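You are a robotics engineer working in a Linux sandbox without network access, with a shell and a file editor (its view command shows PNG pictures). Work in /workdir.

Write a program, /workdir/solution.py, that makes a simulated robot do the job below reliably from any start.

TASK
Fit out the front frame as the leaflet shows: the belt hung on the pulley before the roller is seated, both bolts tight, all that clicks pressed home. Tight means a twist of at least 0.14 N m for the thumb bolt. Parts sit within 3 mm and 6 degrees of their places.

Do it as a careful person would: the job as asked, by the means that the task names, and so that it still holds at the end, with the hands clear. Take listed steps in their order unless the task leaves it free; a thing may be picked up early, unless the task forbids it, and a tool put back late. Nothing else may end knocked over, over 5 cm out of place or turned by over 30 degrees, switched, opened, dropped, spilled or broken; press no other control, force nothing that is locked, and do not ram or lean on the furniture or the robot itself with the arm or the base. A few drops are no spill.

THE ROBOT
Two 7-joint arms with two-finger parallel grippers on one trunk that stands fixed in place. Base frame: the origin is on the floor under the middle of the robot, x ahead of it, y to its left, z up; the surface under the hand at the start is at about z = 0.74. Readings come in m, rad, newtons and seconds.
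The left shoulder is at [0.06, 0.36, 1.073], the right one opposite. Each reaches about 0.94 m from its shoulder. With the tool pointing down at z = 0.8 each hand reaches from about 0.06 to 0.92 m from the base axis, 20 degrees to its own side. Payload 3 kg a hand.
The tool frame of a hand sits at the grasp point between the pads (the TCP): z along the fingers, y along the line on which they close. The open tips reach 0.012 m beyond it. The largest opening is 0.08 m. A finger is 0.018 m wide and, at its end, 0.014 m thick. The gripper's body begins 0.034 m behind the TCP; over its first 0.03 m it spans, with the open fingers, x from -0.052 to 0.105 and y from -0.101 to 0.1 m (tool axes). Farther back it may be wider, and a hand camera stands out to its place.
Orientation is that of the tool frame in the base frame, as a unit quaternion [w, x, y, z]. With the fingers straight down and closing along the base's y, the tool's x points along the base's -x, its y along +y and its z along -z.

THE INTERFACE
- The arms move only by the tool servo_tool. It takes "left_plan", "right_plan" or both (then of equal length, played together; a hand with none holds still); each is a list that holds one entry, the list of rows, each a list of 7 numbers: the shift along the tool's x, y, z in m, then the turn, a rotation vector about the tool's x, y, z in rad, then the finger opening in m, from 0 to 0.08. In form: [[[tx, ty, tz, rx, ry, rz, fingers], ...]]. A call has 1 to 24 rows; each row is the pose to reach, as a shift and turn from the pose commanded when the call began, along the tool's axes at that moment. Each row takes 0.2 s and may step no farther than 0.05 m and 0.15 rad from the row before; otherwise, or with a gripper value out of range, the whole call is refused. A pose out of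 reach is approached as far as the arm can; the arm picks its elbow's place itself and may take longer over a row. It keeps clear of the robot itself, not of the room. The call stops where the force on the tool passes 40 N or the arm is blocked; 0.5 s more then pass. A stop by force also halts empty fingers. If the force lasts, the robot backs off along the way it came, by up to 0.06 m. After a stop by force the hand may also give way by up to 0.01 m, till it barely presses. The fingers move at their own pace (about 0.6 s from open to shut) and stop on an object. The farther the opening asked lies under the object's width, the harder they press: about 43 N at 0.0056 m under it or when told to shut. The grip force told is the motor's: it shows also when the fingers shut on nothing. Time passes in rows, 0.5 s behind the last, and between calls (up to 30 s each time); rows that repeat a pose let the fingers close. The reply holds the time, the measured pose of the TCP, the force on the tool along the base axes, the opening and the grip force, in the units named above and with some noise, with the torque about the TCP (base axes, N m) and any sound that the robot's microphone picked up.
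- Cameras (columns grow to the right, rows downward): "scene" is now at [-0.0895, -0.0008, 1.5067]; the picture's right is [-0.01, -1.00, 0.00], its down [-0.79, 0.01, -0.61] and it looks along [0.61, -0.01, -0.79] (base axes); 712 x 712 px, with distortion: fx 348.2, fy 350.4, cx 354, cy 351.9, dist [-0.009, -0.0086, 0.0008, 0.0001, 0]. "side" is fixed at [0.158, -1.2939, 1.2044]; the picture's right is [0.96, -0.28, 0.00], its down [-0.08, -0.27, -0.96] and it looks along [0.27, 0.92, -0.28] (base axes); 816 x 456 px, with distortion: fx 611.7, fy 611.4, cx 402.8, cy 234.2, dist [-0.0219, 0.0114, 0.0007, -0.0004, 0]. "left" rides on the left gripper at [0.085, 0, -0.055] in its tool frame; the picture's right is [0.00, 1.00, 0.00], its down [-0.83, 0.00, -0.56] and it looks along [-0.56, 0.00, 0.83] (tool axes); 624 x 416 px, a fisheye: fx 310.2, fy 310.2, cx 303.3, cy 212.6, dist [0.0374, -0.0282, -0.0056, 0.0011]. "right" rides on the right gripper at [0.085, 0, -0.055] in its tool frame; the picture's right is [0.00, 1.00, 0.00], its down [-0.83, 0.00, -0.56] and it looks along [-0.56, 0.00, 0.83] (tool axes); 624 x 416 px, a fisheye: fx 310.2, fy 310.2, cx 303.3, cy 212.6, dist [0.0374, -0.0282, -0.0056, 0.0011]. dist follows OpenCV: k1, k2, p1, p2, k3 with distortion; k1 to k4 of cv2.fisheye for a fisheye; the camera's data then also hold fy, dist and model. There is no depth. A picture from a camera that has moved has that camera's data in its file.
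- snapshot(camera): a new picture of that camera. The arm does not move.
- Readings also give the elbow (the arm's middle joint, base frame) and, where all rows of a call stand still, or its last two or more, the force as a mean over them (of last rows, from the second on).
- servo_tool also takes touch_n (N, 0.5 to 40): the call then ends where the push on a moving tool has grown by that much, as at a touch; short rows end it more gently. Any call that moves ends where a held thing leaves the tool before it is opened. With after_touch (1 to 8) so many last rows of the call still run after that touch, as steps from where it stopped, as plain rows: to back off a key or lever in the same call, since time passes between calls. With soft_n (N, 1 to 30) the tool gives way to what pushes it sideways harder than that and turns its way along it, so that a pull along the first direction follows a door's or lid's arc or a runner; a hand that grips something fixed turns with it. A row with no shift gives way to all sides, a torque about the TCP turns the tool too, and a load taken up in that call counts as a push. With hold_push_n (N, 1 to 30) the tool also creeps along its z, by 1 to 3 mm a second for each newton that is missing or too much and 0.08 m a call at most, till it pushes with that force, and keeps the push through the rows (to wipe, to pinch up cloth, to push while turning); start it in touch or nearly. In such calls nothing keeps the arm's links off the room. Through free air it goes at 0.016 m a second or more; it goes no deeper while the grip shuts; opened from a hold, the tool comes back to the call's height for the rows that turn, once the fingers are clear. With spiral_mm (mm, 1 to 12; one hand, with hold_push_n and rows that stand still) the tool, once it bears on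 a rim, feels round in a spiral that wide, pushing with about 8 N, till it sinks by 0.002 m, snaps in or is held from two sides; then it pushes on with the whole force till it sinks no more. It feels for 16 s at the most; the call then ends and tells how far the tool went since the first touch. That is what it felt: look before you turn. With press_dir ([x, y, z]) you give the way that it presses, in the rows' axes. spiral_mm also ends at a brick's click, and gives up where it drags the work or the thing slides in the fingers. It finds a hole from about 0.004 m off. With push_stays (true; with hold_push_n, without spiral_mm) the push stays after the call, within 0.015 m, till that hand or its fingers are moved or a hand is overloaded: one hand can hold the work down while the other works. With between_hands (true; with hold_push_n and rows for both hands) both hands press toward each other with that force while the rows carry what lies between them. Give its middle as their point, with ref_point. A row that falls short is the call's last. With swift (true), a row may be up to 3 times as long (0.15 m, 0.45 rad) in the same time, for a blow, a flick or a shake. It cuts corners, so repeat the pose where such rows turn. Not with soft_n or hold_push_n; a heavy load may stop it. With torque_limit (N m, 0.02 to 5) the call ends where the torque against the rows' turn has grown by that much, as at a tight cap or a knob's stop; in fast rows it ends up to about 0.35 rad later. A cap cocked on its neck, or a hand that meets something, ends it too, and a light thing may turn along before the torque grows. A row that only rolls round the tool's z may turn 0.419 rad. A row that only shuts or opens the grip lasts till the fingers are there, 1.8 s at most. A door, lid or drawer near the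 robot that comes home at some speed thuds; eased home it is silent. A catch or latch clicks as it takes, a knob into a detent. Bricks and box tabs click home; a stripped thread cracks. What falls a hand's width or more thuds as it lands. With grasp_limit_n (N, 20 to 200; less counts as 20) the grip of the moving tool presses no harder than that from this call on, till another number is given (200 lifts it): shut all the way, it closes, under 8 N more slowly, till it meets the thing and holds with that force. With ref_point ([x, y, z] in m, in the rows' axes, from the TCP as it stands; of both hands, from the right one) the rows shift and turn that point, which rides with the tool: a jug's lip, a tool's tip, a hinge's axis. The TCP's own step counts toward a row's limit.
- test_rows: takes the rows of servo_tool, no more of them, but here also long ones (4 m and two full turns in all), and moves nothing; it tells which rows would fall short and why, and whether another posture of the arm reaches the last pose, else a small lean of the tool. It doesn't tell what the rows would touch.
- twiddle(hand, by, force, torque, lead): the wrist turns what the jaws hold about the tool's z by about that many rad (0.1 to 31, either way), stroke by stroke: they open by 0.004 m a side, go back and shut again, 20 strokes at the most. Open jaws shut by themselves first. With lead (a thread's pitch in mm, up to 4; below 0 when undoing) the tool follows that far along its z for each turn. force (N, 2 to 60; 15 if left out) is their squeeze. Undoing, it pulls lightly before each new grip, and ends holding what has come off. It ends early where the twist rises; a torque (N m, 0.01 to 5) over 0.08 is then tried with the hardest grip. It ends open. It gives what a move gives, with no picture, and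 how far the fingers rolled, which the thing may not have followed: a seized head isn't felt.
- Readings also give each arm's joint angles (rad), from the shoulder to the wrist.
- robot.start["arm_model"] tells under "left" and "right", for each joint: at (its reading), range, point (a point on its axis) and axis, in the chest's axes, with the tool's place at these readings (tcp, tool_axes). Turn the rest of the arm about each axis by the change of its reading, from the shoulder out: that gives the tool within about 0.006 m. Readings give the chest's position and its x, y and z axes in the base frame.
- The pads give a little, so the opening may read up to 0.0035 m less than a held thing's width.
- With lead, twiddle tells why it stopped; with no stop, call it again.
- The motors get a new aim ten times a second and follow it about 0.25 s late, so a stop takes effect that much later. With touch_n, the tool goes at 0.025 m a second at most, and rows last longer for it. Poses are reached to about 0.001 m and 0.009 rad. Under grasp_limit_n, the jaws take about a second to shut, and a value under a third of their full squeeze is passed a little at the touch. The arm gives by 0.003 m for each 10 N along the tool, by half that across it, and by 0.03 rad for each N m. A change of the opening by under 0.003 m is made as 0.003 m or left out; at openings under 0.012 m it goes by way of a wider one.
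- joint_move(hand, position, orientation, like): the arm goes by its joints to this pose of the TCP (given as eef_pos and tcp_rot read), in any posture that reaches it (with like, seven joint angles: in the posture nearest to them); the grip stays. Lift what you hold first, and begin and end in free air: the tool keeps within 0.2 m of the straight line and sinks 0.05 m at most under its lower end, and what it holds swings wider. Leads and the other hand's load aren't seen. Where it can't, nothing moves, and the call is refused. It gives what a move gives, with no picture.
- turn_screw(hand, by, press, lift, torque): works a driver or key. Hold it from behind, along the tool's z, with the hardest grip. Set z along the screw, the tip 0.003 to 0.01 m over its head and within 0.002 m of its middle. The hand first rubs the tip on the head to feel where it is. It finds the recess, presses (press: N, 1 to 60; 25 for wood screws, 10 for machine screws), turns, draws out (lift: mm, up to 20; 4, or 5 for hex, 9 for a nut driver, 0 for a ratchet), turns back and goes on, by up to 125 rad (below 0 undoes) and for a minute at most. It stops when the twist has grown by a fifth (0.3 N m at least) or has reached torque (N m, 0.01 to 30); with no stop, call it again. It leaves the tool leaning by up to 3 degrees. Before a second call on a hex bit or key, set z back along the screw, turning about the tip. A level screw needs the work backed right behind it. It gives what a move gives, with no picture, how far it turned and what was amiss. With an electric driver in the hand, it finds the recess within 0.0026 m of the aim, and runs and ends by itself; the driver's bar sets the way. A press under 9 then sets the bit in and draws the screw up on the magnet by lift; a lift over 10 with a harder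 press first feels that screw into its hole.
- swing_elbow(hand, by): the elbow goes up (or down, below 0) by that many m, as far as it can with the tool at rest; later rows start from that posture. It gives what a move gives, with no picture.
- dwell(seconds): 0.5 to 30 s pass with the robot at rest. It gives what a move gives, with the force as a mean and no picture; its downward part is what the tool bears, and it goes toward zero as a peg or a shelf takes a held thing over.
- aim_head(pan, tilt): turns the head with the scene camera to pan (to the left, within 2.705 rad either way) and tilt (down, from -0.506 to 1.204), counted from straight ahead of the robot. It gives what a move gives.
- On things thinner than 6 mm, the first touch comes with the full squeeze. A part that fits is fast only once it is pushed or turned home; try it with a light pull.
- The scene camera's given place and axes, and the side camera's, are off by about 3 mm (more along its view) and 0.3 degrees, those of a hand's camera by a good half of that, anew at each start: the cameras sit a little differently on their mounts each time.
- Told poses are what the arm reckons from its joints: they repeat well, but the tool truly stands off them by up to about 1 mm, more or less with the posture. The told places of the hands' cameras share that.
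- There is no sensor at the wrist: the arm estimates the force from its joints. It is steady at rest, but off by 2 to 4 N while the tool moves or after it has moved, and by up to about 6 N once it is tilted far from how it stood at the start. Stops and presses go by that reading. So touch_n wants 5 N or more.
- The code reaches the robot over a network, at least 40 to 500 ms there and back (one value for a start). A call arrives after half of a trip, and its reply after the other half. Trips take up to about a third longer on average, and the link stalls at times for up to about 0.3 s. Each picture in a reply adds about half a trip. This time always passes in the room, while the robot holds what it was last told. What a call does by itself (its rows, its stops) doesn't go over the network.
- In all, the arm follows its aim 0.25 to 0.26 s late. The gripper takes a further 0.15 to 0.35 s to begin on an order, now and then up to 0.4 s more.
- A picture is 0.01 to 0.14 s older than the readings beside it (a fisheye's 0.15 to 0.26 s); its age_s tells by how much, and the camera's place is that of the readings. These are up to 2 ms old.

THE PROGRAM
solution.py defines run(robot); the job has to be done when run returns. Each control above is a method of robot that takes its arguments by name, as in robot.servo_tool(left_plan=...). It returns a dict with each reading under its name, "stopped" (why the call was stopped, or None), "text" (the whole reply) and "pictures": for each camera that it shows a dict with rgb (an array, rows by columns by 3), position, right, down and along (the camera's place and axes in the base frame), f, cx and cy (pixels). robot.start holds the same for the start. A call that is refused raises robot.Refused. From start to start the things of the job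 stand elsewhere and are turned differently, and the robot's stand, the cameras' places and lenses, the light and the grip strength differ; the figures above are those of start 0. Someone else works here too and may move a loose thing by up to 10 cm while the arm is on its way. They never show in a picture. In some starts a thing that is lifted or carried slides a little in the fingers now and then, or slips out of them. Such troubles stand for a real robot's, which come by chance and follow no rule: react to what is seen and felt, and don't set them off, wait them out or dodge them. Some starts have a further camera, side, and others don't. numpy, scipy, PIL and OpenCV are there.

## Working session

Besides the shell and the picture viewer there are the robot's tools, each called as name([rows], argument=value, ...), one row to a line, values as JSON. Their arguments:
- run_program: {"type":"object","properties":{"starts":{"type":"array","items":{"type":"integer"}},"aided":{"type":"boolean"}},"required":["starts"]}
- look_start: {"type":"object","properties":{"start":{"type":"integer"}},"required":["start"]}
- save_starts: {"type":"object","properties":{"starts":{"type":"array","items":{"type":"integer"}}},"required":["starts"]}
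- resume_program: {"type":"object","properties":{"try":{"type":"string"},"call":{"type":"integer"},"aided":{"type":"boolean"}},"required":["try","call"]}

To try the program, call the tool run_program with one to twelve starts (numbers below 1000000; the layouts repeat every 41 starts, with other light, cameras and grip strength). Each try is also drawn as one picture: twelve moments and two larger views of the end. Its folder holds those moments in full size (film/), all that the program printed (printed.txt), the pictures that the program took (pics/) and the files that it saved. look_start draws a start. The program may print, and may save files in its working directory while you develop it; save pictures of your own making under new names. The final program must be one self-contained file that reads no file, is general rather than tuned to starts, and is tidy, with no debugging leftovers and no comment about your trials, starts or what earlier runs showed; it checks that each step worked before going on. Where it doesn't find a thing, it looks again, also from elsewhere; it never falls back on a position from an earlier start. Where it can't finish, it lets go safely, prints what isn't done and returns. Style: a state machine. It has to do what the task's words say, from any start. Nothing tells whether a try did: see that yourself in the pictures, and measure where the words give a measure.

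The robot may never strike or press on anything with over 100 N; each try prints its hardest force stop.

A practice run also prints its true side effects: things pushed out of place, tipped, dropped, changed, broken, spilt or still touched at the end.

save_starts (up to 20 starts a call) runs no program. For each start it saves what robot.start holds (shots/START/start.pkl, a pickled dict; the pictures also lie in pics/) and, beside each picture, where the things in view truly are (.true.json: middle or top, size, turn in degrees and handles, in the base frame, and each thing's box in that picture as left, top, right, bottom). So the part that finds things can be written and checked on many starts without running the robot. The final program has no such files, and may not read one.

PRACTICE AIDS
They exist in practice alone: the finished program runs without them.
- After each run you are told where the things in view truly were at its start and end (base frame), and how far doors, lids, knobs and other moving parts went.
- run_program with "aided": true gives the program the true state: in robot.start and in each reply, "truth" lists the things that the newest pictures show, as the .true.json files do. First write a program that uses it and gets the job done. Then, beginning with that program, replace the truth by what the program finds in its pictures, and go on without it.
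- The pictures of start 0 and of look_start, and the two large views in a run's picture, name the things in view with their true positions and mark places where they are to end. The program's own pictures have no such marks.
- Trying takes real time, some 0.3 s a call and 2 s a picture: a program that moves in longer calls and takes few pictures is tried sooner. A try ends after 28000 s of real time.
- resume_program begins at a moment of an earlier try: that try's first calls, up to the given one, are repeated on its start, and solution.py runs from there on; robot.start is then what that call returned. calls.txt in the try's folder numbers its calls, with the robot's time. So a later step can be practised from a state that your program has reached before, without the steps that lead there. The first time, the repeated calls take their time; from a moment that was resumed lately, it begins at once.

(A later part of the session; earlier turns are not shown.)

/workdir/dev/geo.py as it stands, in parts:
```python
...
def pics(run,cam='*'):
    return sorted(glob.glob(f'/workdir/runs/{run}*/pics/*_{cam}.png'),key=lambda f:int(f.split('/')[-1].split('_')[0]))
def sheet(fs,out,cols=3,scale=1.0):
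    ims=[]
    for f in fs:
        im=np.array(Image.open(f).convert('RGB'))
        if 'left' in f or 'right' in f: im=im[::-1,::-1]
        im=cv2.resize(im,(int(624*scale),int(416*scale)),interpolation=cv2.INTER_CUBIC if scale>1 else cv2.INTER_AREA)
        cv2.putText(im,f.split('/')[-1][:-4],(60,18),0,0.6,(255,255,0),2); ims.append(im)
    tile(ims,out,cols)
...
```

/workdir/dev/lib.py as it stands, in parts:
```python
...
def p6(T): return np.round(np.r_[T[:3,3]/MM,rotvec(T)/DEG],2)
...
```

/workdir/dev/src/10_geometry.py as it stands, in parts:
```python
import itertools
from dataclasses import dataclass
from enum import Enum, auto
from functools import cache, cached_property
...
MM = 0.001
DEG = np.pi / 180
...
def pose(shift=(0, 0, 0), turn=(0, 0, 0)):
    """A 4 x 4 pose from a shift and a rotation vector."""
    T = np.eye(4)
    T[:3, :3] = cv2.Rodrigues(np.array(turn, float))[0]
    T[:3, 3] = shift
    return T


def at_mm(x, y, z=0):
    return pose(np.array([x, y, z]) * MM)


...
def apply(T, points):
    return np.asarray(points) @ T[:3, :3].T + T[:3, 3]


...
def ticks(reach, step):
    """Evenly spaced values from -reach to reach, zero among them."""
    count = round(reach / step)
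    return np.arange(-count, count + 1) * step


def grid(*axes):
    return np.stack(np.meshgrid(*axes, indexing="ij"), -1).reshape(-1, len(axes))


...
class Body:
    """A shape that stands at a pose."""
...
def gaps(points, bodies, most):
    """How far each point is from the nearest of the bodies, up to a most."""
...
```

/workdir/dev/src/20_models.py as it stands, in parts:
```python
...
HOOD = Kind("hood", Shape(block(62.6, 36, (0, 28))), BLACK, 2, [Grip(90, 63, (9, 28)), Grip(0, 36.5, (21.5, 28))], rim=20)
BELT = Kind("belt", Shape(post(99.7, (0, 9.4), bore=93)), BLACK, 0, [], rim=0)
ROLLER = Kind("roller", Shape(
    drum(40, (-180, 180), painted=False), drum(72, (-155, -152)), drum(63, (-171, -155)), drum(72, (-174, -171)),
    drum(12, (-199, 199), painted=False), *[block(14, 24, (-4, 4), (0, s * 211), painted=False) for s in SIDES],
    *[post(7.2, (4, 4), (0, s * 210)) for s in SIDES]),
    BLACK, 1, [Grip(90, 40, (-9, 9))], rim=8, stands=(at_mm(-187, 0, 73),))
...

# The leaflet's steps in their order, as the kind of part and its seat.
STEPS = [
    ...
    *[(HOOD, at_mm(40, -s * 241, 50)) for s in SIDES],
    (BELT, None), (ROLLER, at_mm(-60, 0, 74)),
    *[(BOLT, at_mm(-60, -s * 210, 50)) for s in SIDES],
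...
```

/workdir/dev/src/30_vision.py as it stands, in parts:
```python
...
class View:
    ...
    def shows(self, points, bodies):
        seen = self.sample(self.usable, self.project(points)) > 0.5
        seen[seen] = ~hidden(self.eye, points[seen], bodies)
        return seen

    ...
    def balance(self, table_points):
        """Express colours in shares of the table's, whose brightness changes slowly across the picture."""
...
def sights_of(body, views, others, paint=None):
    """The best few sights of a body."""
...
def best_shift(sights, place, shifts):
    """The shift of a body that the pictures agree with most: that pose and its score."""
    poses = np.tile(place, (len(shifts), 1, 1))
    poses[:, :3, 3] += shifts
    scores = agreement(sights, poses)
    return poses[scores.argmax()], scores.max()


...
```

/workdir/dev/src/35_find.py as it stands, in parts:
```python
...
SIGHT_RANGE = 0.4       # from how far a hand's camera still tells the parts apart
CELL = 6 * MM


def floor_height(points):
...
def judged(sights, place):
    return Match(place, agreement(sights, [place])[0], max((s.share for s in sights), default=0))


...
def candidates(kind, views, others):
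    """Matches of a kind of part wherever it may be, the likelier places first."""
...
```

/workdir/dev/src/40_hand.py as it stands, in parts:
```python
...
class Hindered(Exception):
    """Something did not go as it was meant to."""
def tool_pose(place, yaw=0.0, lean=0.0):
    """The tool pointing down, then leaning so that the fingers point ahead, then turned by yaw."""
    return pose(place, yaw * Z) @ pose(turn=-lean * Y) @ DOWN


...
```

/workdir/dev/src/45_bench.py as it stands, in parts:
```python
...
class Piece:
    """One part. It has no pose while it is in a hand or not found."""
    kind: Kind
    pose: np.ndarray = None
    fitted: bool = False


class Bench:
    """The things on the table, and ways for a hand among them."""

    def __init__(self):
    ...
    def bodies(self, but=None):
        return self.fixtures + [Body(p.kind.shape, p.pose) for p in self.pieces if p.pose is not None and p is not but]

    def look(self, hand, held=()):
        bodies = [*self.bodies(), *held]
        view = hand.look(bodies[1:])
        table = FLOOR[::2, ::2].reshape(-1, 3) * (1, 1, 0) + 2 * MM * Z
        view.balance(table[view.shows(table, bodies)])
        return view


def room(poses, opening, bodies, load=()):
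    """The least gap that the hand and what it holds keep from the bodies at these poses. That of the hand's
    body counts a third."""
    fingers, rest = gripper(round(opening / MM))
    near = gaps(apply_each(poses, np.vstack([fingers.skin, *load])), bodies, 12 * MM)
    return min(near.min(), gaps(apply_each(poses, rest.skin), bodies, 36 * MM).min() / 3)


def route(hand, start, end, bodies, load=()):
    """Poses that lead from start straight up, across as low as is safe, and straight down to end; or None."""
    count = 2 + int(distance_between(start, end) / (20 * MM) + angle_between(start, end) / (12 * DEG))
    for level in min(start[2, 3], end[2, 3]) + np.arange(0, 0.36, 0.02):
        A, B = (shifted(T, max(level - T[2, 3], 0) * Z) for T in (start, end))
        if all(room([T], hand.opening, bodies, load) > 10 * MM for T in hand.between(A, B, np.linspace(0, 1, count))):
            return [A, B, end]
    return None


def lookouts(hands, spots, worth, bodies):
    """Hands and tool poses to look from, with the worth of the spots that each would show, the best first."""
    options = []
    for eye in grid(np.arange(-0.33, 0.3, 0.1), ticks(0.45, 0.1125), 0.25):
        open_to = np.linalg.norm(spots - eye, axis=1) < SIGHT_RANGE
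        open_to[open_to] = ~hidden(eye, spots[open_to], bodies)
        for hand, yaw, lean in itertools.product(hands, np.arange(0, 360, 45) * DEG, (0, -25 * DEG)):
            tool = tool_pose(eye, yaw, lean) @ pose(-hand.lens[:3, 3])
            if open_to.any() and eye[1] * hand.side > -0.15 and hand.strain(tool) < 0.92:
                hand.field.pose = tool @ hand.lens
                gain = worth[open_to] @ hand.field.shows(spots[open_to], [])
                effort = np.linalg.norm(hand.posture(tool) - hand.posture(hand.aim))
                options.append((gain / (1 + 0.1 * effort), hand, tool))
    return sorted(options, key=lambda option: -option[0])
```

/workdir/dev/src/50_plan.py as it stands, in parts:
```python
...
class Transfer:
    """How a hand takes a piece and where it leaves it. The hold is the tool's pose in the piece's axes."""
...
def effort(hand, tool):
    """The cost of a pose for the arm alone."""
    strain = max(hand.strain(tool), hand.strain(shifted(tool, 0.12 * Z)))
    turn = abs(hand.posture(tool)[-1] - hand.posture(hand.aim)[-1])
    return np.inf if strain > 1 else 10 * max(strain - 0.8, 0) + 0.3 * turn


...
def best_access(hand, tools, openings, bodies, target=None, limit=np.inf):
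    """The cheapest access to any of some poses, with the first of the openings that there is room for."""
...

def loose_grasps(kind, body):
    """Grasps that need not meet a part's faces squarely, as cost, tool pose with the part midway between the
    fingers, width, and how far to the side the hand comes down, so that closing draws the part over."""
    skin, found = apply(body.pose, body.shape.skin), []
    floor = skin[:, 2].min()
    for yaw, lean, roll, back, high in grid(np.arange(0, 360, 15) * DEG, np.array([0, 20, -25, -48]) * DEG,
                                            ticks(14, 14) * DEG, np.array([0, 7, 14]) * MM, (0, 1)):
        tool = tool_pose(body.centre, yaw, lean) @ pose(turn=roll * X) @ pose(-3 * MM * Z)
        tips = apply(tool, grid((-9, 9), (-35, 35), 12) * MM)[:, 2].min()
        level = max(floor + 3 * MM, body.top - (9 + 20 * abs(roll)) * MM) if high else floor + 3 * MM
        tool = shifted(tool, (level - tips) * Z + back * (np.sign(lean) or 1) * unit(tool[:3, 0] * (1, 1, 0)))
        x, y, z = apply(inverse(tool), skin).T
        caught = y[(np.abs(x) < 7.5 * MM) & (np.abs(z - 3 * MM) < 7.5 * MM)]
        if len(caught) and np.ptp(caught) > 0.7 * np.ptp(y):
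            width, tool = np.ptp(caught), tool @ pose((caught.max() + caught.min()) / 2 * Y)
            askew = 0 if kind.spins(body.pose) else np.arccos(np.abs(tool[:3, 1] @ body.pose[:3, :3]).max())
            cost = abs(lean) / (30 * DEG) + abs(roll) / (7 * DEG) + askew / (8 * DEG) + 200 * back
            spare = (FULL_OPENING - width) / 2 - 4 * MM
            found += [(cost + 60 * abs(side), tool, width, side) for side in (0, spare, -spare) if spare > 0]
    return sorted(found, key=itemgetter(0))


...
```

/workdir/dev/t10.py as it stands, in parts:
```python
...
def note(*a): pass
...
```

View /workdir/start0/pics/000_scene.png

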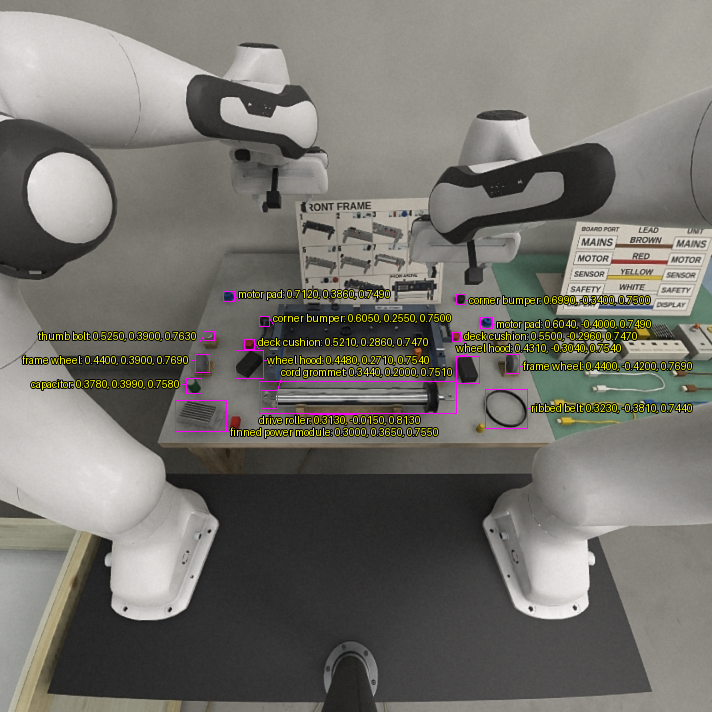

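```bash
cd /workdir; ls runs/003_start0 runs/003_start0/pics runs/004_start1/pics | head -120; cat dev/geo.py; cat dev/exp3.py
```

```text
runs/003_start0:
calls.txt
film
film.png
pics
printed.txt
solution.py

runs/003_start0/pics:
000_left.json
000_left.png
000_right.json
000_right.png
000_scene.json
000_scene.png
000_side.json
000_side.png
003_left.json
003_left.png
006_left.json
006_left.png
008_left.json
008_left.png
010_left.json
010_left.png
013_left.json
013_left.png
015_left.json
015_left.png
017_left.json
017_left.png
020_left.json
020_left.png
022_left.json
022_left.png
024_left.json
024_left.png
027_left.json
027_left.png
029_left.json
029_left.png
033_scene.json
033_scene.png

runs/004_start1/pics:
000_left.json
000_left.png
000_right.json
000_right.png
000_scene.json
000_scene.png
000_side.json
000_side.png
003_right.json
003_right.png
006_right.json
006_right.png
008_right.json
008_right.png
010_right.json
010_right.png
012_right.json
012_right.png
015_right.json
015_right.png
017_right.json
017_right.png
019_right.json
019_right.png
022_right.json
022_right.png
024_right.json
024_right.png
026_right.json
026_right.png
029_right.json
029_right.png
031_right.json
031_right.png
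033_right.json
033_right.png
036_right.json
036_right.png
038_right.json
038_right.png
041_right.json
041_right.png
043_right.json
043_right.png
045_right.json
045_right.png
048_right.json
048_right.png
050_right.json
050_right.png
054_left.json
054_left.png
056_left.json
056_left.png
058_left.json
058_left.png
060_left.json
060_left.png
063_left.json
063_left.png
065_left.json
065_left.png
067_left.json
067_left.png
069_left.json
069_left.png
072_left.json
072_left.png
074_left.json
074_left.png
076_left.json
076_left.png
079_left.json
079_left.png
081_left.json
import numpy as np, cv2, json, pickle
from PIL import Image
def load(path):
    c=json.load(open(path.replace('.png','.json')))
    c={k:(np.array(v) if isinstance(v,list) else v) for k,v in c.items()}
    c['rgb']=np.array(Image.open(path).convert('RGB'))
    return c
def axes(c):
    R=np.array([c['right'],c['down'],c['along']],float).T
    u,_,vt=np.linalg.svd(R); return u@vt
def project(c,P):
    P=np.asarray(P,float); q=(P-c['position'])@axes(c)
    d=c['dist']
    if c['model']=='fisheye':
        r=np.hypot(q[...,0],q[...,1])+1e-12; th=np.arctan2(r,q[...,2]); t2=th*th
        td=th*(1+t2*(d[0]+t2*(d[1]+t2*(d[2]+t2*d[3]))))
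        x=q[...,0]/r*td; y=q[...,1]/r*td
    else:
        a=q[...,0]/q[...,2]; b=q[...,1]/q[...,2]; r2=a*a+b*b
        k=1+r2*(d[0]+r2*(d[1]+r2*d[4]))
        x=a*k+2*d[2]*a*b+d[3]*(r2+2*a*a); y=b*k+d[2]*(r2+2*b*b)+2*d[3]*a*b
    return np.stack([x*c['f']+c['cx'],y*c['fy']+c['cy']],-1)
def ray(c,uv):
    uv=np.asarray(uv,float); sh=uv.shape
    K=np.array([[c['f'],0,c['cx']],[0,c['fy'],c['cy']],[0,0,1]])
    p=uv.reshape(-1,1,2)
    if c['model']=='fisheye':
        x=(p[:,0,0]-c['cx'])/c['f']; y=(p[:,0,1]-c['cy'])/c['fy']; td=np.hypot(x,y)+1e-12; th=td.copy(); d=c['dist']
        for _ in range(12):
            t2=th*th; th=td/(1+t2*(d[0]+t2*(d[1]+t2*(d[2]+t2*d[3]))))
        v=np.stack([x/td*np.sin(th),y/td*np.sin(th),np.cos(th)],-1)
    else:
        n=cv2.undistortPoints(p,K,np.array(c['dist'],float))[:,0]
        v=np.c_[n,np.ones(len(n))]; v/=np.linalg.norm(v,axis=1)[:,None]
    return (v@axes(c).T).reshape(sh[:-1]+(3,))
def onz(c,uv,z):
    d=ray(c,uv); t=(z-c['position'][2])/d[...,2]
    return c['position']+d*t[...,None]
def tri(obs):
    A=np.zeros((3,3)); b=np.zeros(3)
    for c,uv in obs:
        d=ray(c,uv); M=np.eye(3)-np.outer(d,d); A+=M; b+=M@c['position']
    P=np.linalg.solve(A,b)
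    return P,[float(np.round(np.linalg.norm(project(c,P)-uv),1)) for c,uv in obs]
def rect(c,o,ex,ey,w,h,res):
    u,v=np.meshgrid(np.arange(int(w/res))*res,np.arange(int(h/res))*res)
    P=np.asarray(o)+u[...,None]*np.asarray(ex)+v[...,None]*np.asarray(ey)
    m=project(c,P).astype(np.float32)
    return cv2.remap(c['rgb'],m[...,0],m[...,1],cv2.INTER_CUBIC)
def top(c,x0,x1,y0,y1,z,res,grid=None):
    im=rect(c,[x1,y1,z],[0,-1,0],[-1,0,0],y1-y0,x1-x0,res).copy()
    if grid:
        for x in np.arange(np.ceil(x0/grid),x1/grid)*grid:
            r=int(round((x1-x)/res)); cv2.line(im,(0,r),(8,r),(255,255,0),1); cv2.putText(im,'%d'%round(x*1000),(10,r+4),0,0.35,(255,255,0),1)
            for y in np.arange(np.ceil(y0/grid),y1/grid)*grid:
                cv2.circle(im,(int(round((y1-y)/res)),r),1,(255,255,0),-1)
        for y in np.arange(np.ceil(y0/grid),y1/grid)*grid:
            r=int(round((y1-y)/res)); cv2.line(im,(r,0),(r,8),(255,255,0),1); cv2.putText(im,'%d'%round(y*1000),(r-12,20),0,0.35,(255,255,0),1)
    return im
def save(im,p): Image.fromarray(im).save(p)
import glob
def pics(run,cam='*'):
    return sorted(glob.glob(f'/workdir/runs/{run}*/pics/*_{cam}.png'),key=lambda f:int(f.split('/')[-1].split('_')[0]))
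def sheet(fs,out,cols=3,scale=1.0):
    ims=[]
    for f in fs:
        im=np.array(Image.open(f).convert('RGB'))
        if 'left' in f or 'right' in f: im=im[::-1,::-1]
        im=cv2.resize(im,(int(624*scale),int(416*scale)),interpolation=cv2.INTER_CUBIC if scale>1 else cv2.INTER_AREA)
        cv2.putText(im,f.split('/')[-1][:-4],(60,18),0,0.6,(255,255,0),2); ims.append(im)
    tile(ims,out,cols)
def tile(ims,out,cols):
    ims=[np.dstack([i]*3) if i.ndim==2 else i for i in ims]
    h=max(i.shape[0] for i in ims); w=max(i.shape[1] for i in ims)
    ims=[np.pad(i,((0,h-i.shape[0]),(0,w-i.shape[1]),(0,0))) for i in ims]
    while len(ims)%cols: ims.append(np.zeros_like(ims[0]))
    save(np.vstack([np.hstack(ims[i:i+cols]) for i in range(0,len(ims),cols)]),out)
def run(robot):
    rd=dict(robot.start); rd.setdefault('arm_model',{'left':{'point':[[.06,.36,0]]},'right':{'point':[[.06,-.36,0]]}})
    L=Hand(robot,'left',rd); R=Hand(robot,'right',rd)
    def park(h): h.move(high(h.aim,0.95),tool_pose([.6,.45*h.outward,1.05]))
    def snap(h,name=None,near=None):
        r=h.call('snapshot',camera=h.side)
        ts=[t for t in r['truth'] if name and name in t['name']]
        if ts:
            t=min(ts,key=lambda t:np.linalg.norm(np.array(t['centre'])-near)); print('   TRUE',t['name'],np.round((np.array(t['centre'])-F0[:3,3])/MM),t['yaw'],t['tilt'],t['foot_top_z'])
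            if np.linalg.norm(np.array(t['centre'])-near)<.12: return t
    def ok(r):
        if r['stopped']: print(r['text']); raise SystemExit
    def down(h,tag,depth,n,pace=.002):
        r=h.move(shifted(h.aim,-depth*MM*Z),pace=pace,free=False,touch_n=n); rep(h,tag,r); return r
    def pick(h,name,T,g,w,rnd,shut=0):
        ok(h.move(high(h.aim),high(T@g),shifted(T@g,.08*Z),opening=(w+14)*MM))
        t=snap(h,name,T[:3,3])
        if t and np.linalg.norm(np.array(t['centre'][:2])-T[:2,3])>2*MM:
            T=P(*t['centre'][:2],-90 if rnd else t['yaw']); print('MOVED'); return pick(h,name,T,g,w,rnd,shut)
        G=T@g; ok(h.move(G,pace=SLOW))
        rep(h,name+' grip',h.set_fingers(shut*MM)); return G
    def job(h,name,T,seat,gyaw,gz,w,rim,off=(0,0),rnd=False,short=0,py=0,shut=0,top=None,lean=0):
        g=tool_pose([0,0,gz*MM],gyaw*DEG,lean*DEG)
        S0=F0@pose(np.array(seat)*MM,py*DEG*Z)@g; S=shifted(S0,[off[0]*MM,off[1]*MM,0])
        G=pick(h,name,T,g,w,rnd,shut)
        ok(h.move(high(G),high(S),shifted(S,(rim+15)*MM*Z),pace=CARRY))
        rep(h,' above',h.move(shifted(S,(rim+4)*MM*Z),pace=CREEP)); snap(h,name,S[:3,3])
        print('   seat z',seat[2]+gz)
        down(h,' down',rim+4-(short or -4),6)
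        if not short:
            if h.pose[2,3]-S[2,3]>(rim-3)*MM: rep(h,' spiral',h.push_down(12,spiral_mm=4))
            down(h,' p14',(h.pose[2,3]-S[2,3])/MM+9,14,.001); down(h,' p28',(h.pose[2,3]-S[2,3])/MM+15,28,.001)
        rep(h,' open',h.set_fingers((w+7)*MM))
        ok(h.move(shifted(h.aim,.04*Z),pace=SLOW)); snap(h,name,S[:3,3])
        if top:
            h.set_fingers(0); h.move(high(S0,.74+(top+12+5)*MM),pace=SLOW)
            print('   top z',top+12)
            down(h,' t6',12,6,.001); down(h,' t14',12,14,.001); down(h,' t28',18,28,.001)
            ok(h.move(shifted(h.aim,.04*Z),pace=SLOW,opening=.08)); snap(h,name,S[:3,3])
    park(L); park(R)
    job(R,'module',P(.3102,.3733,-92.8),(42,130.5,34),90,32,44,13,top=64.4)
    park(R)
    job(L,'capacitor',P(.3734,.358,-90),(42,30,34),0,32,25,11,rnd=True)
    job(L,'pad',P(.6077,.3526,-90),(48,-40,34),0,16,24,13,rnd=True,shut=21,top=52)
    park(L)
    job(R,'pad',P(.642,-.425,-90),(48,-110,34),0,16,24,13,rnd=True,shut=19)
    job(R,'sensor',P(.349,-.2804,-58.1),(15.5,-166,34),0,44,16,17,top=76)
    job(R,'switch',P(.2776,.2401,-19.8),(99.6,119.5,70),0,22,28,6.4,lean=-12)
    park(R)
    job(L,'breaker',P(.311,-.2865,-45),(99.6,59.7,70),0,21,15,6.5,top=94)
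    job(L,'grommet',P(.350,.251,34),(99.7,0,58.5),-180,25.5,18,11.5,py=180,top=81)
    job(L,'frame wheel',P(.44,.39,-90),(40,241,15.5),0,56,15.3,15,short=13,top=70)
    park(L)
    job(R,'frame wheel',P(.44,-.42,-90),(40,-241,15.5),0,56,15.3,15,short=13,top=70)
    job(R,'hood',P(.452,-.349,-103),(40,-241,50),90,24,62.5,20,top=78)
    park(R)
    job(L,'hood',P(.452,.305,-101),(40,241,50),-90,24,62.5,20,top=78)
    park(L)
```

```bash
cd /workdir; cat runs/009_start1/printed.txt | cut -c1-330 | head -90; ls runs/009_start1; head -c 1500 runs/009_start1/calls.txt
```

```text
   TRUE finned power module [-190.  388.   15.] -93.0 0 [0.74, 0.77]
module grip    t=21 p=[-187.7  388.9   32.3] F=[-0.5 -1.5  1.4] w=43.9 
 above         t=30 p=[ 42.6 130.9  83.9] F=[-2.   1.3  1.8] w=43.5 
   TRUE finned power module [ 43. 130.  60.] -91.0 1 [0.784, 0.815]
   seat z 66
 down          t=32 p=[ 42.1 131.2  73.2] F=[-0.7  0.9 -0.8] w=43.5 stopped in row 9 (right hand): the force on the tool changed by as much as was asked; the commanded pose now lies on the row's line, as far along as the tool got
 p14           t=35 p=[ 42.  131.2  73. ] F=[-1.1  0.1  1.6] w=43.5 stopped in row 10 (right hand): the force on the tool changed by as much as was asked; the commanded pose now lies on the row's line, as far along as the tool got
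 p28           t=39 p=[ 41.8 131.8  70.5] F=[-0.2  2.1 -0.8] w=43.5 stopped in row 18 (right hand): the force on the tool changed by as much as was asked; the commanded pose now lies on the row's line, as far along as the tool got
 open          t=41 p=[ 42.9 130.7  70.6] F=[-0.3  0.9  0.3] w=51.4 
   TRUE finned power module [ 42. 130.  49.] -90.0 0 [0.774, 0.804]
   top z 76.4
 t6            t=50 p=[ 42.4 130.2  76.2] F=[-1.9 -0.7  1.2] w=0.0 stopped in row 11 (right hand): the force on the tool changed by as much as was asked; the commanded pose now lies on the row's line, as far along as the tool got
 t14           t=52 p=[ 42.3 130.1  76.2] F=[-1.6 -1.6  0.3] w=0.0 stopped in row 9 (right hand): the force on the tool changed by as much as was asked; the commanded pose now lies on the row's line, as far along as the tool got
 t28           t=56 p=[ 42.3 130.   76.2] F=[-2.3 -1.7  1.1] w=0.0 stopped in row 15 (right hand): the force on the tool changed by as much as was asked; the commanded pose now lies on the row's line, as far along as the tool got
   TRUE finned power module [ 42. 130.  49.] -90.0 0 [0.774, 0.804]
   TRUE capacitor [-127.  373.   18.] -92.0 0 [0.74, 0.776]
capacitor grip t=73 p=[-126.6  372.9   31.9] F=[-0.7  0.5  0.1] w=23.9 
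 above         t=82 p=[42.5 30.4 81.5] F=[-1.2  1.   0.5] w=23.9 
   TRUE capacitor [43. 31. 67.] -92.0 0 [0.789, 0.826]
   seat z 66
 down          t=84 p=[42.4 30.3 77.1] F=[0.  0.1 0.8] w=23.9 stopped in row 5 (left hand): the force on the tool changed by as much as was asked; the commanded pose now lies on the row's line, as far along as the tool got
 spiral        t=88 p=[41.5 29.8 65.9] F=[ 0.1 -1.2  0.4] w=23.9 the left tool went since the first touch: [-0.0008, -0.0001, -0.0107]|stopped in row 8 (left hand): it sank and bears again, or is held from two sides; the commanded pose is now the measured one
 p14           t=90 p=[41.6 29.7 65.9] F=[ 0.2 -0.9  0.5] w=23.9 stopped in row 8 (left hand): the force on the tool changed by as much as was asked; the commanded pose now lies on the row's line, as far along as the tool got
 p28           t=93 p=[42.1 29.1 65.9] F=[ 0.2 -0.4  0.9] w=23.9 stopped in row 15 (left hand): the force on the tool changed by as much as was asked; the commanded pose now lies on the row's line, as far along as the tool got
 open          t=95 p=[42.3 30.2 65. ] F=[ 0.3 -0.6 -0.3] w=31.9 
   TRUE capacitor [43. 30. 52.] -93.0 0 [0.774, 0.81]
   TRUE motor pad [108. 368.   9.] -114.0 0 [0.74, 0.758]
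pad grip       t=107 p=[107.2 367.4  16.6] F=[-0.6  0.7 -1.1] w=22.3 
 above         t=116 p=[ 48.7 -39.5  66.8] F=[ 0.4  0.  -0.1] w=22.3 
   TRUE motor pad [ 49. -38.  59.] -115.0 1 [0.79, 0.808]
   seat z 50
 down          t=118 p=[ 48.6 -40.3  61.4] F=[-1.3  0.   0.3] w=22.3 stopped in row 6 (left hand): the force on the tool changed by as much as was asked; the commanded pose now lies on the row's line, as far along as the tool got
 spiral        t=121 p=[ 47.6 -40.5  50.3] F=[-0.3 -1.6  0.1] w=22.5 the left tool went since the first touch: [-0.0008, -0.0003, -0.0104]|stopped in row 8 (left hand): it sank and bears again, or is held from two sides; the commanded pose is now the measured one
 p14           t=124 p=[ 47.5 -40.7  50.4] F=[-0.2 -1.2 -0.7] w=22.9 stopped in row 9 (left hand): the force on the tool changed by as much as was asked; the commanded pose now lies on the row's line, as far along as the tool got
 p28           t=127 p=[ 47.4 -40.5  50.3] F=[-0.3 -1.2 -0.7] w=23.3 stopped in row 14 (left hand): the force on the tool changed by as much as was asked; the commanded pose now lies on the row's line, as far along as the tool got
 open          t=129 p=[ 47.5 -40.5  50.3] F=[-0.4 -0.3 -0.1] w=31.3 
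   TRUE motor pad [ 48. -40.  43.] -115.0 0 [0.774, 0.792]
   top z 64
 t6            t=138 p=[ 48.4 -40.6  63.9] F=[-1.3  0.3 -0.2] w=0.0 stopped in row 11 (left hand): the force on the tool changed by as much as was asked; the commanded pose now lies on the row's line, as far along as the tool got
 t14           t=140 p=[ 48.5 -40.6  63.2] F=[-2.4  0.9  1.9] w=0.0 stopped in row 9 (left hand): the force on the tool changed by as much as was asked; the commanded pose now lies on the row's line, as far along as the tool got
 t28           t=144 p=[ 48.4 -40.7  62.8] F=[-2.2  0.8  2.5] w=0.0 stopped in row 15 (left hand): the force on the tool changed by as much as was asked; the commanded pose now lies on the row's line, as far along as the tool got
   TRUE motor pad [ 48. -40.  43.] -115.0 0 [0.774, 0.792]
   TRUE motor pad [ 142. -410.    9.] -117.0 0 [0.74, 0.758]
pad grip       t=160 p=[ 142.2 -409.9   16.2] F=[-0.8  0.   1.3] w=21.0 
 above         t=169 p=[  48.4 -109.7   67.3] F=[-2.1 -0.8  2.1] w=21.0 
   TRUE motor pad [  48. -110.   60.] -117.0 0 [0.791, 0.809]
   seat z 50
 down          t=171 p=[  48.3 -109.7   58.4] F=[-1.8 -1.7  1.6] w=21.0 stopped in row 7 (right hand): the force on the tool changed by as much as was asked; the commanded pose now lies on the row's line, as far along as the tool got
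 p14           t=174 p=[  48.7 -109.9   52.5] F=[-2.4 -1.3  0.7] w=22.3 stopped in row 15 (right hand): the force on the tool changed by as much as was asked; the commanded pose now lies on the row's line, as far along as the tool got
 p28           t=178 p=[  47.7 -110.    50. ] F=[-2.6 -2.6  1.3] w=23.1 stopped in row 15 (right hand): the force on the tool changed by as much as was asked; the commanded pose now lies on the row's line, as far along as the tool got
 open          t=180 p=[  47.7 -110.    49.9] F=[-3.1 -2.6  2. ] w=31.3 
   TRUE motor pad [  48. -110.   43.] -117.0 0 [0.774, 0.792]
astray 0.025647027118167083 0.006834029856823474 [ 0.349  -0.2804  0.784 ] 6]
stops so far: 1, the hardest at 40 N
stopped in row 8 (right hand): the force on the tool passed its limit at 40 N (the readings are from after the stop); the commanded pose is now the measured one
clock: 188.2
left_eef_pos: [0.5985, 0.4503, 1.0495]
left_tcp_rot: [0.0, 0.001, 1.0, 0.001]
left_wrist_force: [0.6, 0.6, -1.0]
left_wrist_torque: [-0.17, -0.18, -0.03]
left_width: 0.0798
left_finger_force: 0.0
left_joint angles: [-0.003, 0.017, -0.162, 2.105, 0.002, 1.019, -0.168]
left_elbow: [0.1469, 0.3739, 1.3879]
right_eef_pos: [0.3505, -0.2808, 0.8096]
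right_tcp_rot: [0.001, -0.276, 0.961, 0.003]
right_wrist_force: [-1.6, -1.1, 0.3]
right_wrist_torque: [0.28, -0.14, 0.06]
right_width: 0.0313
right_finger_force: 0.0
right_joint angles: [-0.262, 0.014, 0.518, 3.012, -0.012, 0.115, -0.288]
right_elbow: [0.144, -0.3399, 1.3879]
right joints allow a turn about the tool's z of: [2.269, -3.316]
chest position: [-0.0003, 0.0001, 1.0729]
chest axes: [[1.0, 0.0, 0.0002], [0.0, 1.0, -0.0001], [-0.0002, 0.0001, 1.0]]
head pan, tilt: [-0.061, 0.876]
stops so far: 1, the hardest at 40 N
stopped in row 8 (right hand): the force on the tool passed its limit at 40 N (the readings are from after the stop); the commanded pose is now the measured one
calls.txt
film
film.png
pics
printed.txt
solution.py
1 4.0 s servo_tool
2 7.2 s servo_tool
3 12.6 s servo_tool
4 15.6 s servo_tool
5 15.6 s snapshot
6 18.6 s servo_tool
7 20.6 s servo_tool
8 26.0 s servo_tool
9 27.8 s servo_tool
10 29.8 s servo_tool
11 29.9 s snapshot
12 32.3 s servo_tool
13 34.7 s servo_tool
14 38.9 s servo_tool
15 40.9 s servo_tool
16 43.1 s servo_tool
17 43.2 s snapshot
18 45.4 s servo_tool
19 47.1 s servo_tool
20 50.0 s servo_tool
21 52.4 s servo_tool
22 56.1 s servo_tool
23 58.3 s servo_tool
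24 58.3 s snapshot
25 63.4 s servo_tool
26 67.9 s servo_tool
27 68.0 s snapshot
28 71.0 s servo_tool
29 73.0 s servo_tool
30 78.4 s servo_tool
31 80.3 s servo_tool
32 82.3 s servo_tool
33 82.4 s snapshot
34 84.0 s servo_tool
35 87.5 s servo_tool
36 89.7 s servo_tool
37 93.2 s servo_tool
38 95.0 s servo_tool
39 97.2 s servo_tool
40 97.3 s snapshot
41 101.9 s servo_tool
42 102.0 s snapshot
43 104.8 s servo_tool
44 106.6 s servo_tool
45 111.9 s servo_tool
46 114.1 s servo_tool
47 116.1 s servo_tool
48 116.2 s snapshot
49 118.0 s servo_tool
50 121.2 s servo_tool
51 123.8 s servo_tool
52 127.2 s servo_tool
53 129.2 s servo_tool
54 131.4 s servo_tool
55 131.4 s snapshot
56 133.4 s servo_tool
57 135.2 s servo_tool
58 137.9 s servo_tool
59 140.2 s servo_tool
60 143.8 s servo_tool
61 146.0 s servo_tool
62 146.1 s snapshot
63 150.9 s servo_tool
64 154.7 s servo_tool
65 154.7 s snapshot
66 157.8 s servo_tool
67 159.8 s servo_tool
68 165.2 s servo_tool
69 166.7 s servo_tool
70 168.7 s servo_tool
71 168.8 s snapshot
72 170.9 s serv
```

```bash
cd /workdir/dev; python -c "
import geo
fs=geo.pics('003_start0','left')[1:]
geo.sheet(fs[:12],'/tmp/a.png',3,0.9)"
```

```text
(no output)
```

View /tmp/a.png

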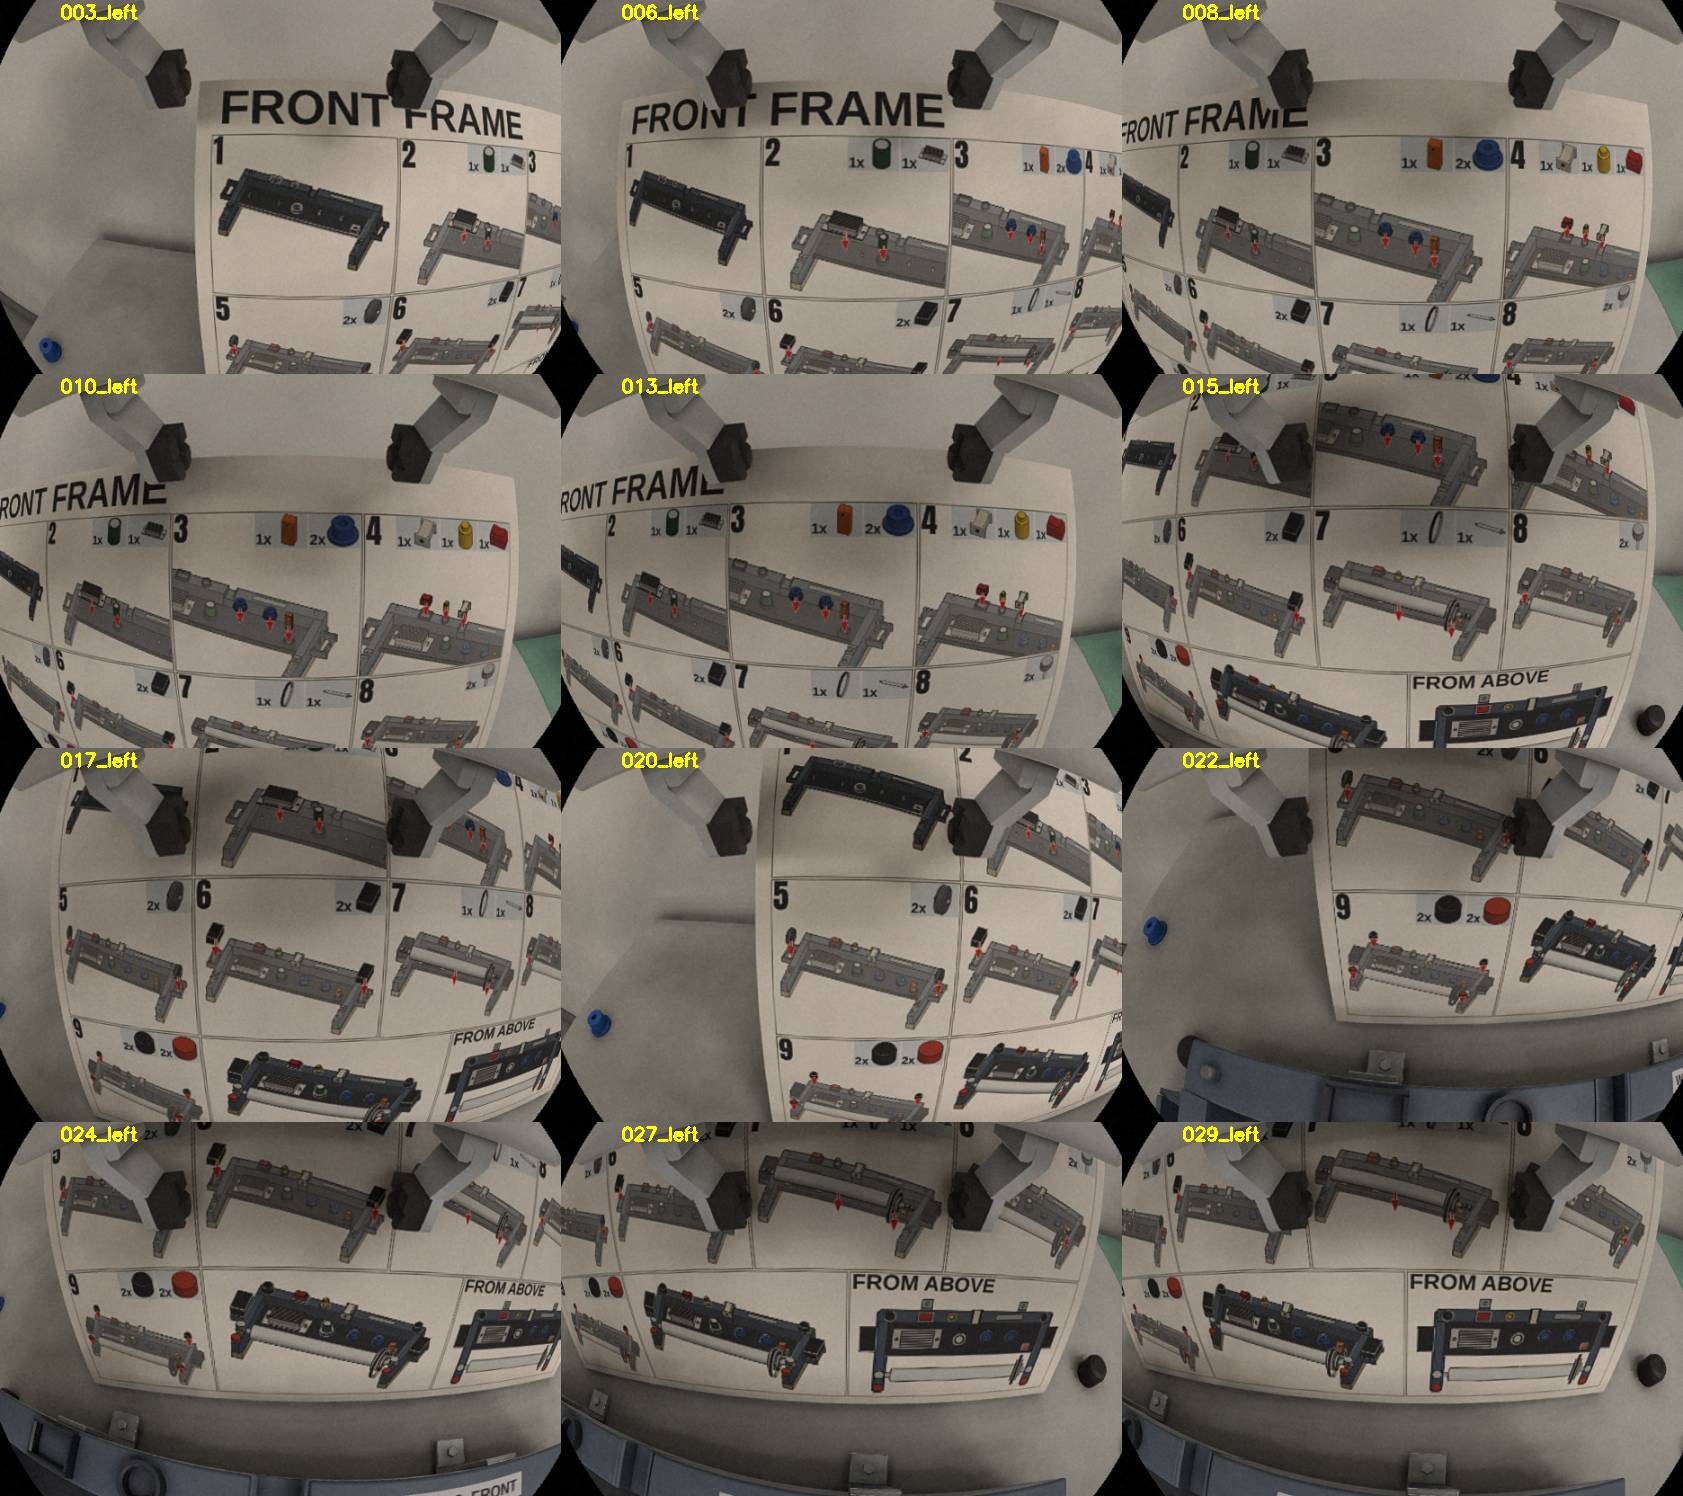

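```bash
cd /workdir/dev; python - <<'EOF'
import re
p='src/45_bench.py'; s=open(p).read()
s=s.replace('''    pose: np.ndarray = None
    fitted: bool = False
''','''    pose: np.ndarray = None
    fitted: bool = False
    lost_at: np.ndarray = None

    def lose(self, near):
        self.pose, self.lost_at = None, near[:3, 3]
''')
s=s.replace('''        view.balance(table[view.shows(table, bodies)])
        return view
''','''        view.balance(table[view.shows(table, bodies)])
        return view

    @property
    def missing(self):
        return [piece for piece in self.pieces if piece.pose is None]

    def discover(self, views, least):
        """Give the missing pieces the best matches that the views hold for them."""
        while self.missing:
            wanted, matches = Counter(piece.kind for piece in self.missing), []
            for kind, count in wanted.items():
                for match in candidates(kind, views, self.bodies()):
                    matches.append((match, kind))
                    count -= match.score > CLEAR_MATCH
                    if not count:
                        break
            for match, kind in sorted(matches, key=lambda found: -found[0].score):
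                piece = next((piece for piece in self.missing if piece.kind is kind), None)
                note("  match", kind.name, p6(match.pose), match.score, match.share, piece is not None) if match.score > 0.6 else 0  #DBG
                if piece and match.score > least and match.share > 0.25 and fits(kind, match.pose, self.bodies()):
                    piece.pose = match.pose
            if len(self.missing) == wanted.total():
                break

    def review(self, view):
        """Forget the places of loose pieces that are no longer there."""
        for piece in (p for p in self.pieces if p.pose is not None and not p.fitted):
            if np.linalg.norm(piece.pose[:3, 3] - view.eye) < SIGHT_RANGE:
                sights = sights_of(Body(piece.kind.shape, piece.pose), [view], self.bodies(piece), piece.kind.paint)
                steps = ticks(3 * MM, 1 * MM)
                match = judged(sights, best_shift(sights, piece.pose, grid(steps, steps, 0))[0])
                note("  review", piece.kind.name, p6(piece.pose), match.score, match.share) if match.share > 0.6 and match.score < 0.9 else 0  #DBG
                if match.share > 0.6 and match.score < NO_MATCH:
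                    piece.lose(piece.pose)


def fits(kind, place, bodies):
    """Whether a part could be at this pose without reaching into something else."""
    return gaps(apply(place, np.vstack([kind.shape.skin, [s.centre for s in kind.shape.massive if not s.bore] or kind.shape.skin])), bodies, 1 * MM).min() > -4 * MM
''')
s=s.replace('''straight down to end; or None."""''','''straight down to end."""''').replace('''            return [A, B, end]
    return None''','''            return [A, B, end]
    raise Hindered("no free way for the hand")''')
open(p,'w').write(s)
p='src/10_geometry.py'; s=open(p).read()
s=s.replace("import itertools\n","import itertools\nfrom collections import Counter\n",1); open(p,'w').write(s)
p='src/35_find.py'; s=open(p).read()
s=s.replace("CELL = 6 * MM\n","CELL = 6 * MM\nNO_MATCH, WEAK_MATCH, FAIR_MATCH, CLEAR_MATCH = 0.5, 0.8, 1.1, 1.3\n",1); open(p,'w').write(s)
p='src/20_models.py'; s=open(p).read()
s=s.replace("BLACK, 0, [], rim=0)","BLACK, 0, [], rim=0)").replace("    (BELT, None), (ROLLER","    (BELT, None), (ROLLER")
s=s.replace('''# The leaflet's steps in their order, as the kind of part and its seat.''','''# The belt round the pulley's axis, in the roller's axes, and how far below that it hangs.
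BELT_ON_PULLEY, BELT_SAG = at_mm(0, -163, 0) @ pose(turn=90 * DEG * X) @ at_mm(0, 0, -4.7), 15 * MM

# The leaflet's steps in their order, as the kind of part and its seat.''')
open(p,'w').write(s)
p='src/50_plan.py'; s=open(p).read()
s=s.replace('''def loose_grasps(''','''def plan_belt(hands, piece, roller, bodies):
    """A way to take the belt by its wall, slanting, so that a quarter turn stands it up in front of the pulley."""
    hold = tool_pose((48.2 * MM, 0, 14.3 * MM), -90 * DEG, -45 * DEG) @ pose(-3 * MM * Z)
    goal, best = roller @ BELT_ON_PULLEY, Transfer()
    for hand in hands:
        pick = best_access(hand, [piece.pose @ turn @ hold for turn in BELT.turns], [20 * MM], bodies, Body(BELT.shape, piece.pose))
        best = min(best, Transfer(pick.cost + effort(hand, goal @ hold), hand, piece, hold, 3 * MM, pick, goal), key=attrgetter("cost"))
    return best


def loose_grasps(''')
open(p,'w').write(s)
EOF
cat > /tmp/t.py <<'EOF'
import sys; sys.path.insert(0,'/workdir/dev')
from t10 import *
for yaw in (90,-90):
  for lean in (-45,45,-60,28):
    hold = tool_pose((48.2 * MM, 0, 14.3 * MM), yaw * DEG, lean * DEG) @ pose(-3 * MM * Z)
    G=ROLLER.stands[0]@BELT_ON_PULLEY@hold
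    print(yaw,lean,'pick z',hold[:3,2],'x',hold[:3,0],'| put z',G[:3,2],'x',G[:3,0],G[:3,3]/MM)
EOF
python /tmp/t.py
```

```text
90 -45 pick z [-0.   -0.71 -0.71] x [-0.   -0.71  0.71] | put z [-0.    0.71 -0.71] x [-0.   -0.71 -0.71] [-138.8  -174.72   75.12]
90 45 pick z [ 0.    0.71 -0.71] x [-0.   -0.71 -0.71] | put z [0.   0.71 0.71] x [-0.    0.71 -0.71] [-138.8  -174.72   70.88]
90 -60 pick z [-0.   -0.87 -0.5 ] x [-0.   -0.5   0.87] | put z [-0.    0.5  -0.87] x [-0.   -0.87 -0.5 ] [-138.8 -174.1   75.6]
90 28 pick z [ 0.    0.47 -0.88] x [-0.   -0.88 -0.47] | put z [0.   0.88 0.47] x [-0.    0.47 -0.88] [-138.8  -175.25   71.59]
-90 -45 pick z [-0.    0.71 -0.71] x [-0.    0.71  0.71] | put z [-0.    0.71  0.71] x [-0.   -0.71  0.71] [-138.8  -174.72   70.88]
-90 45 pick z [ 0.   -0.71 -0.71] x [-0.    0.71 -0.71] | put z [ 0.    0.71 -0.71] x [-0.    0.71  0.71] [-138.8  -174.72   75.12]
-90 -60 pick z [-0.    0.87 -0.5 ] x [-0.    0.5   0.87] | put z [-0.    0.5   0.87] x [-0.   -0.87  0.5 ] [-138.8 -174.1   70.4]
-90 28 pick z [ 0.   -0.47 -0.88] x [-0.    0.88 -0.47] | put z [ 0.    0.88 -0.47] x [-0.    0.47  0.88] [-138.8  -175.25   74.41]
```

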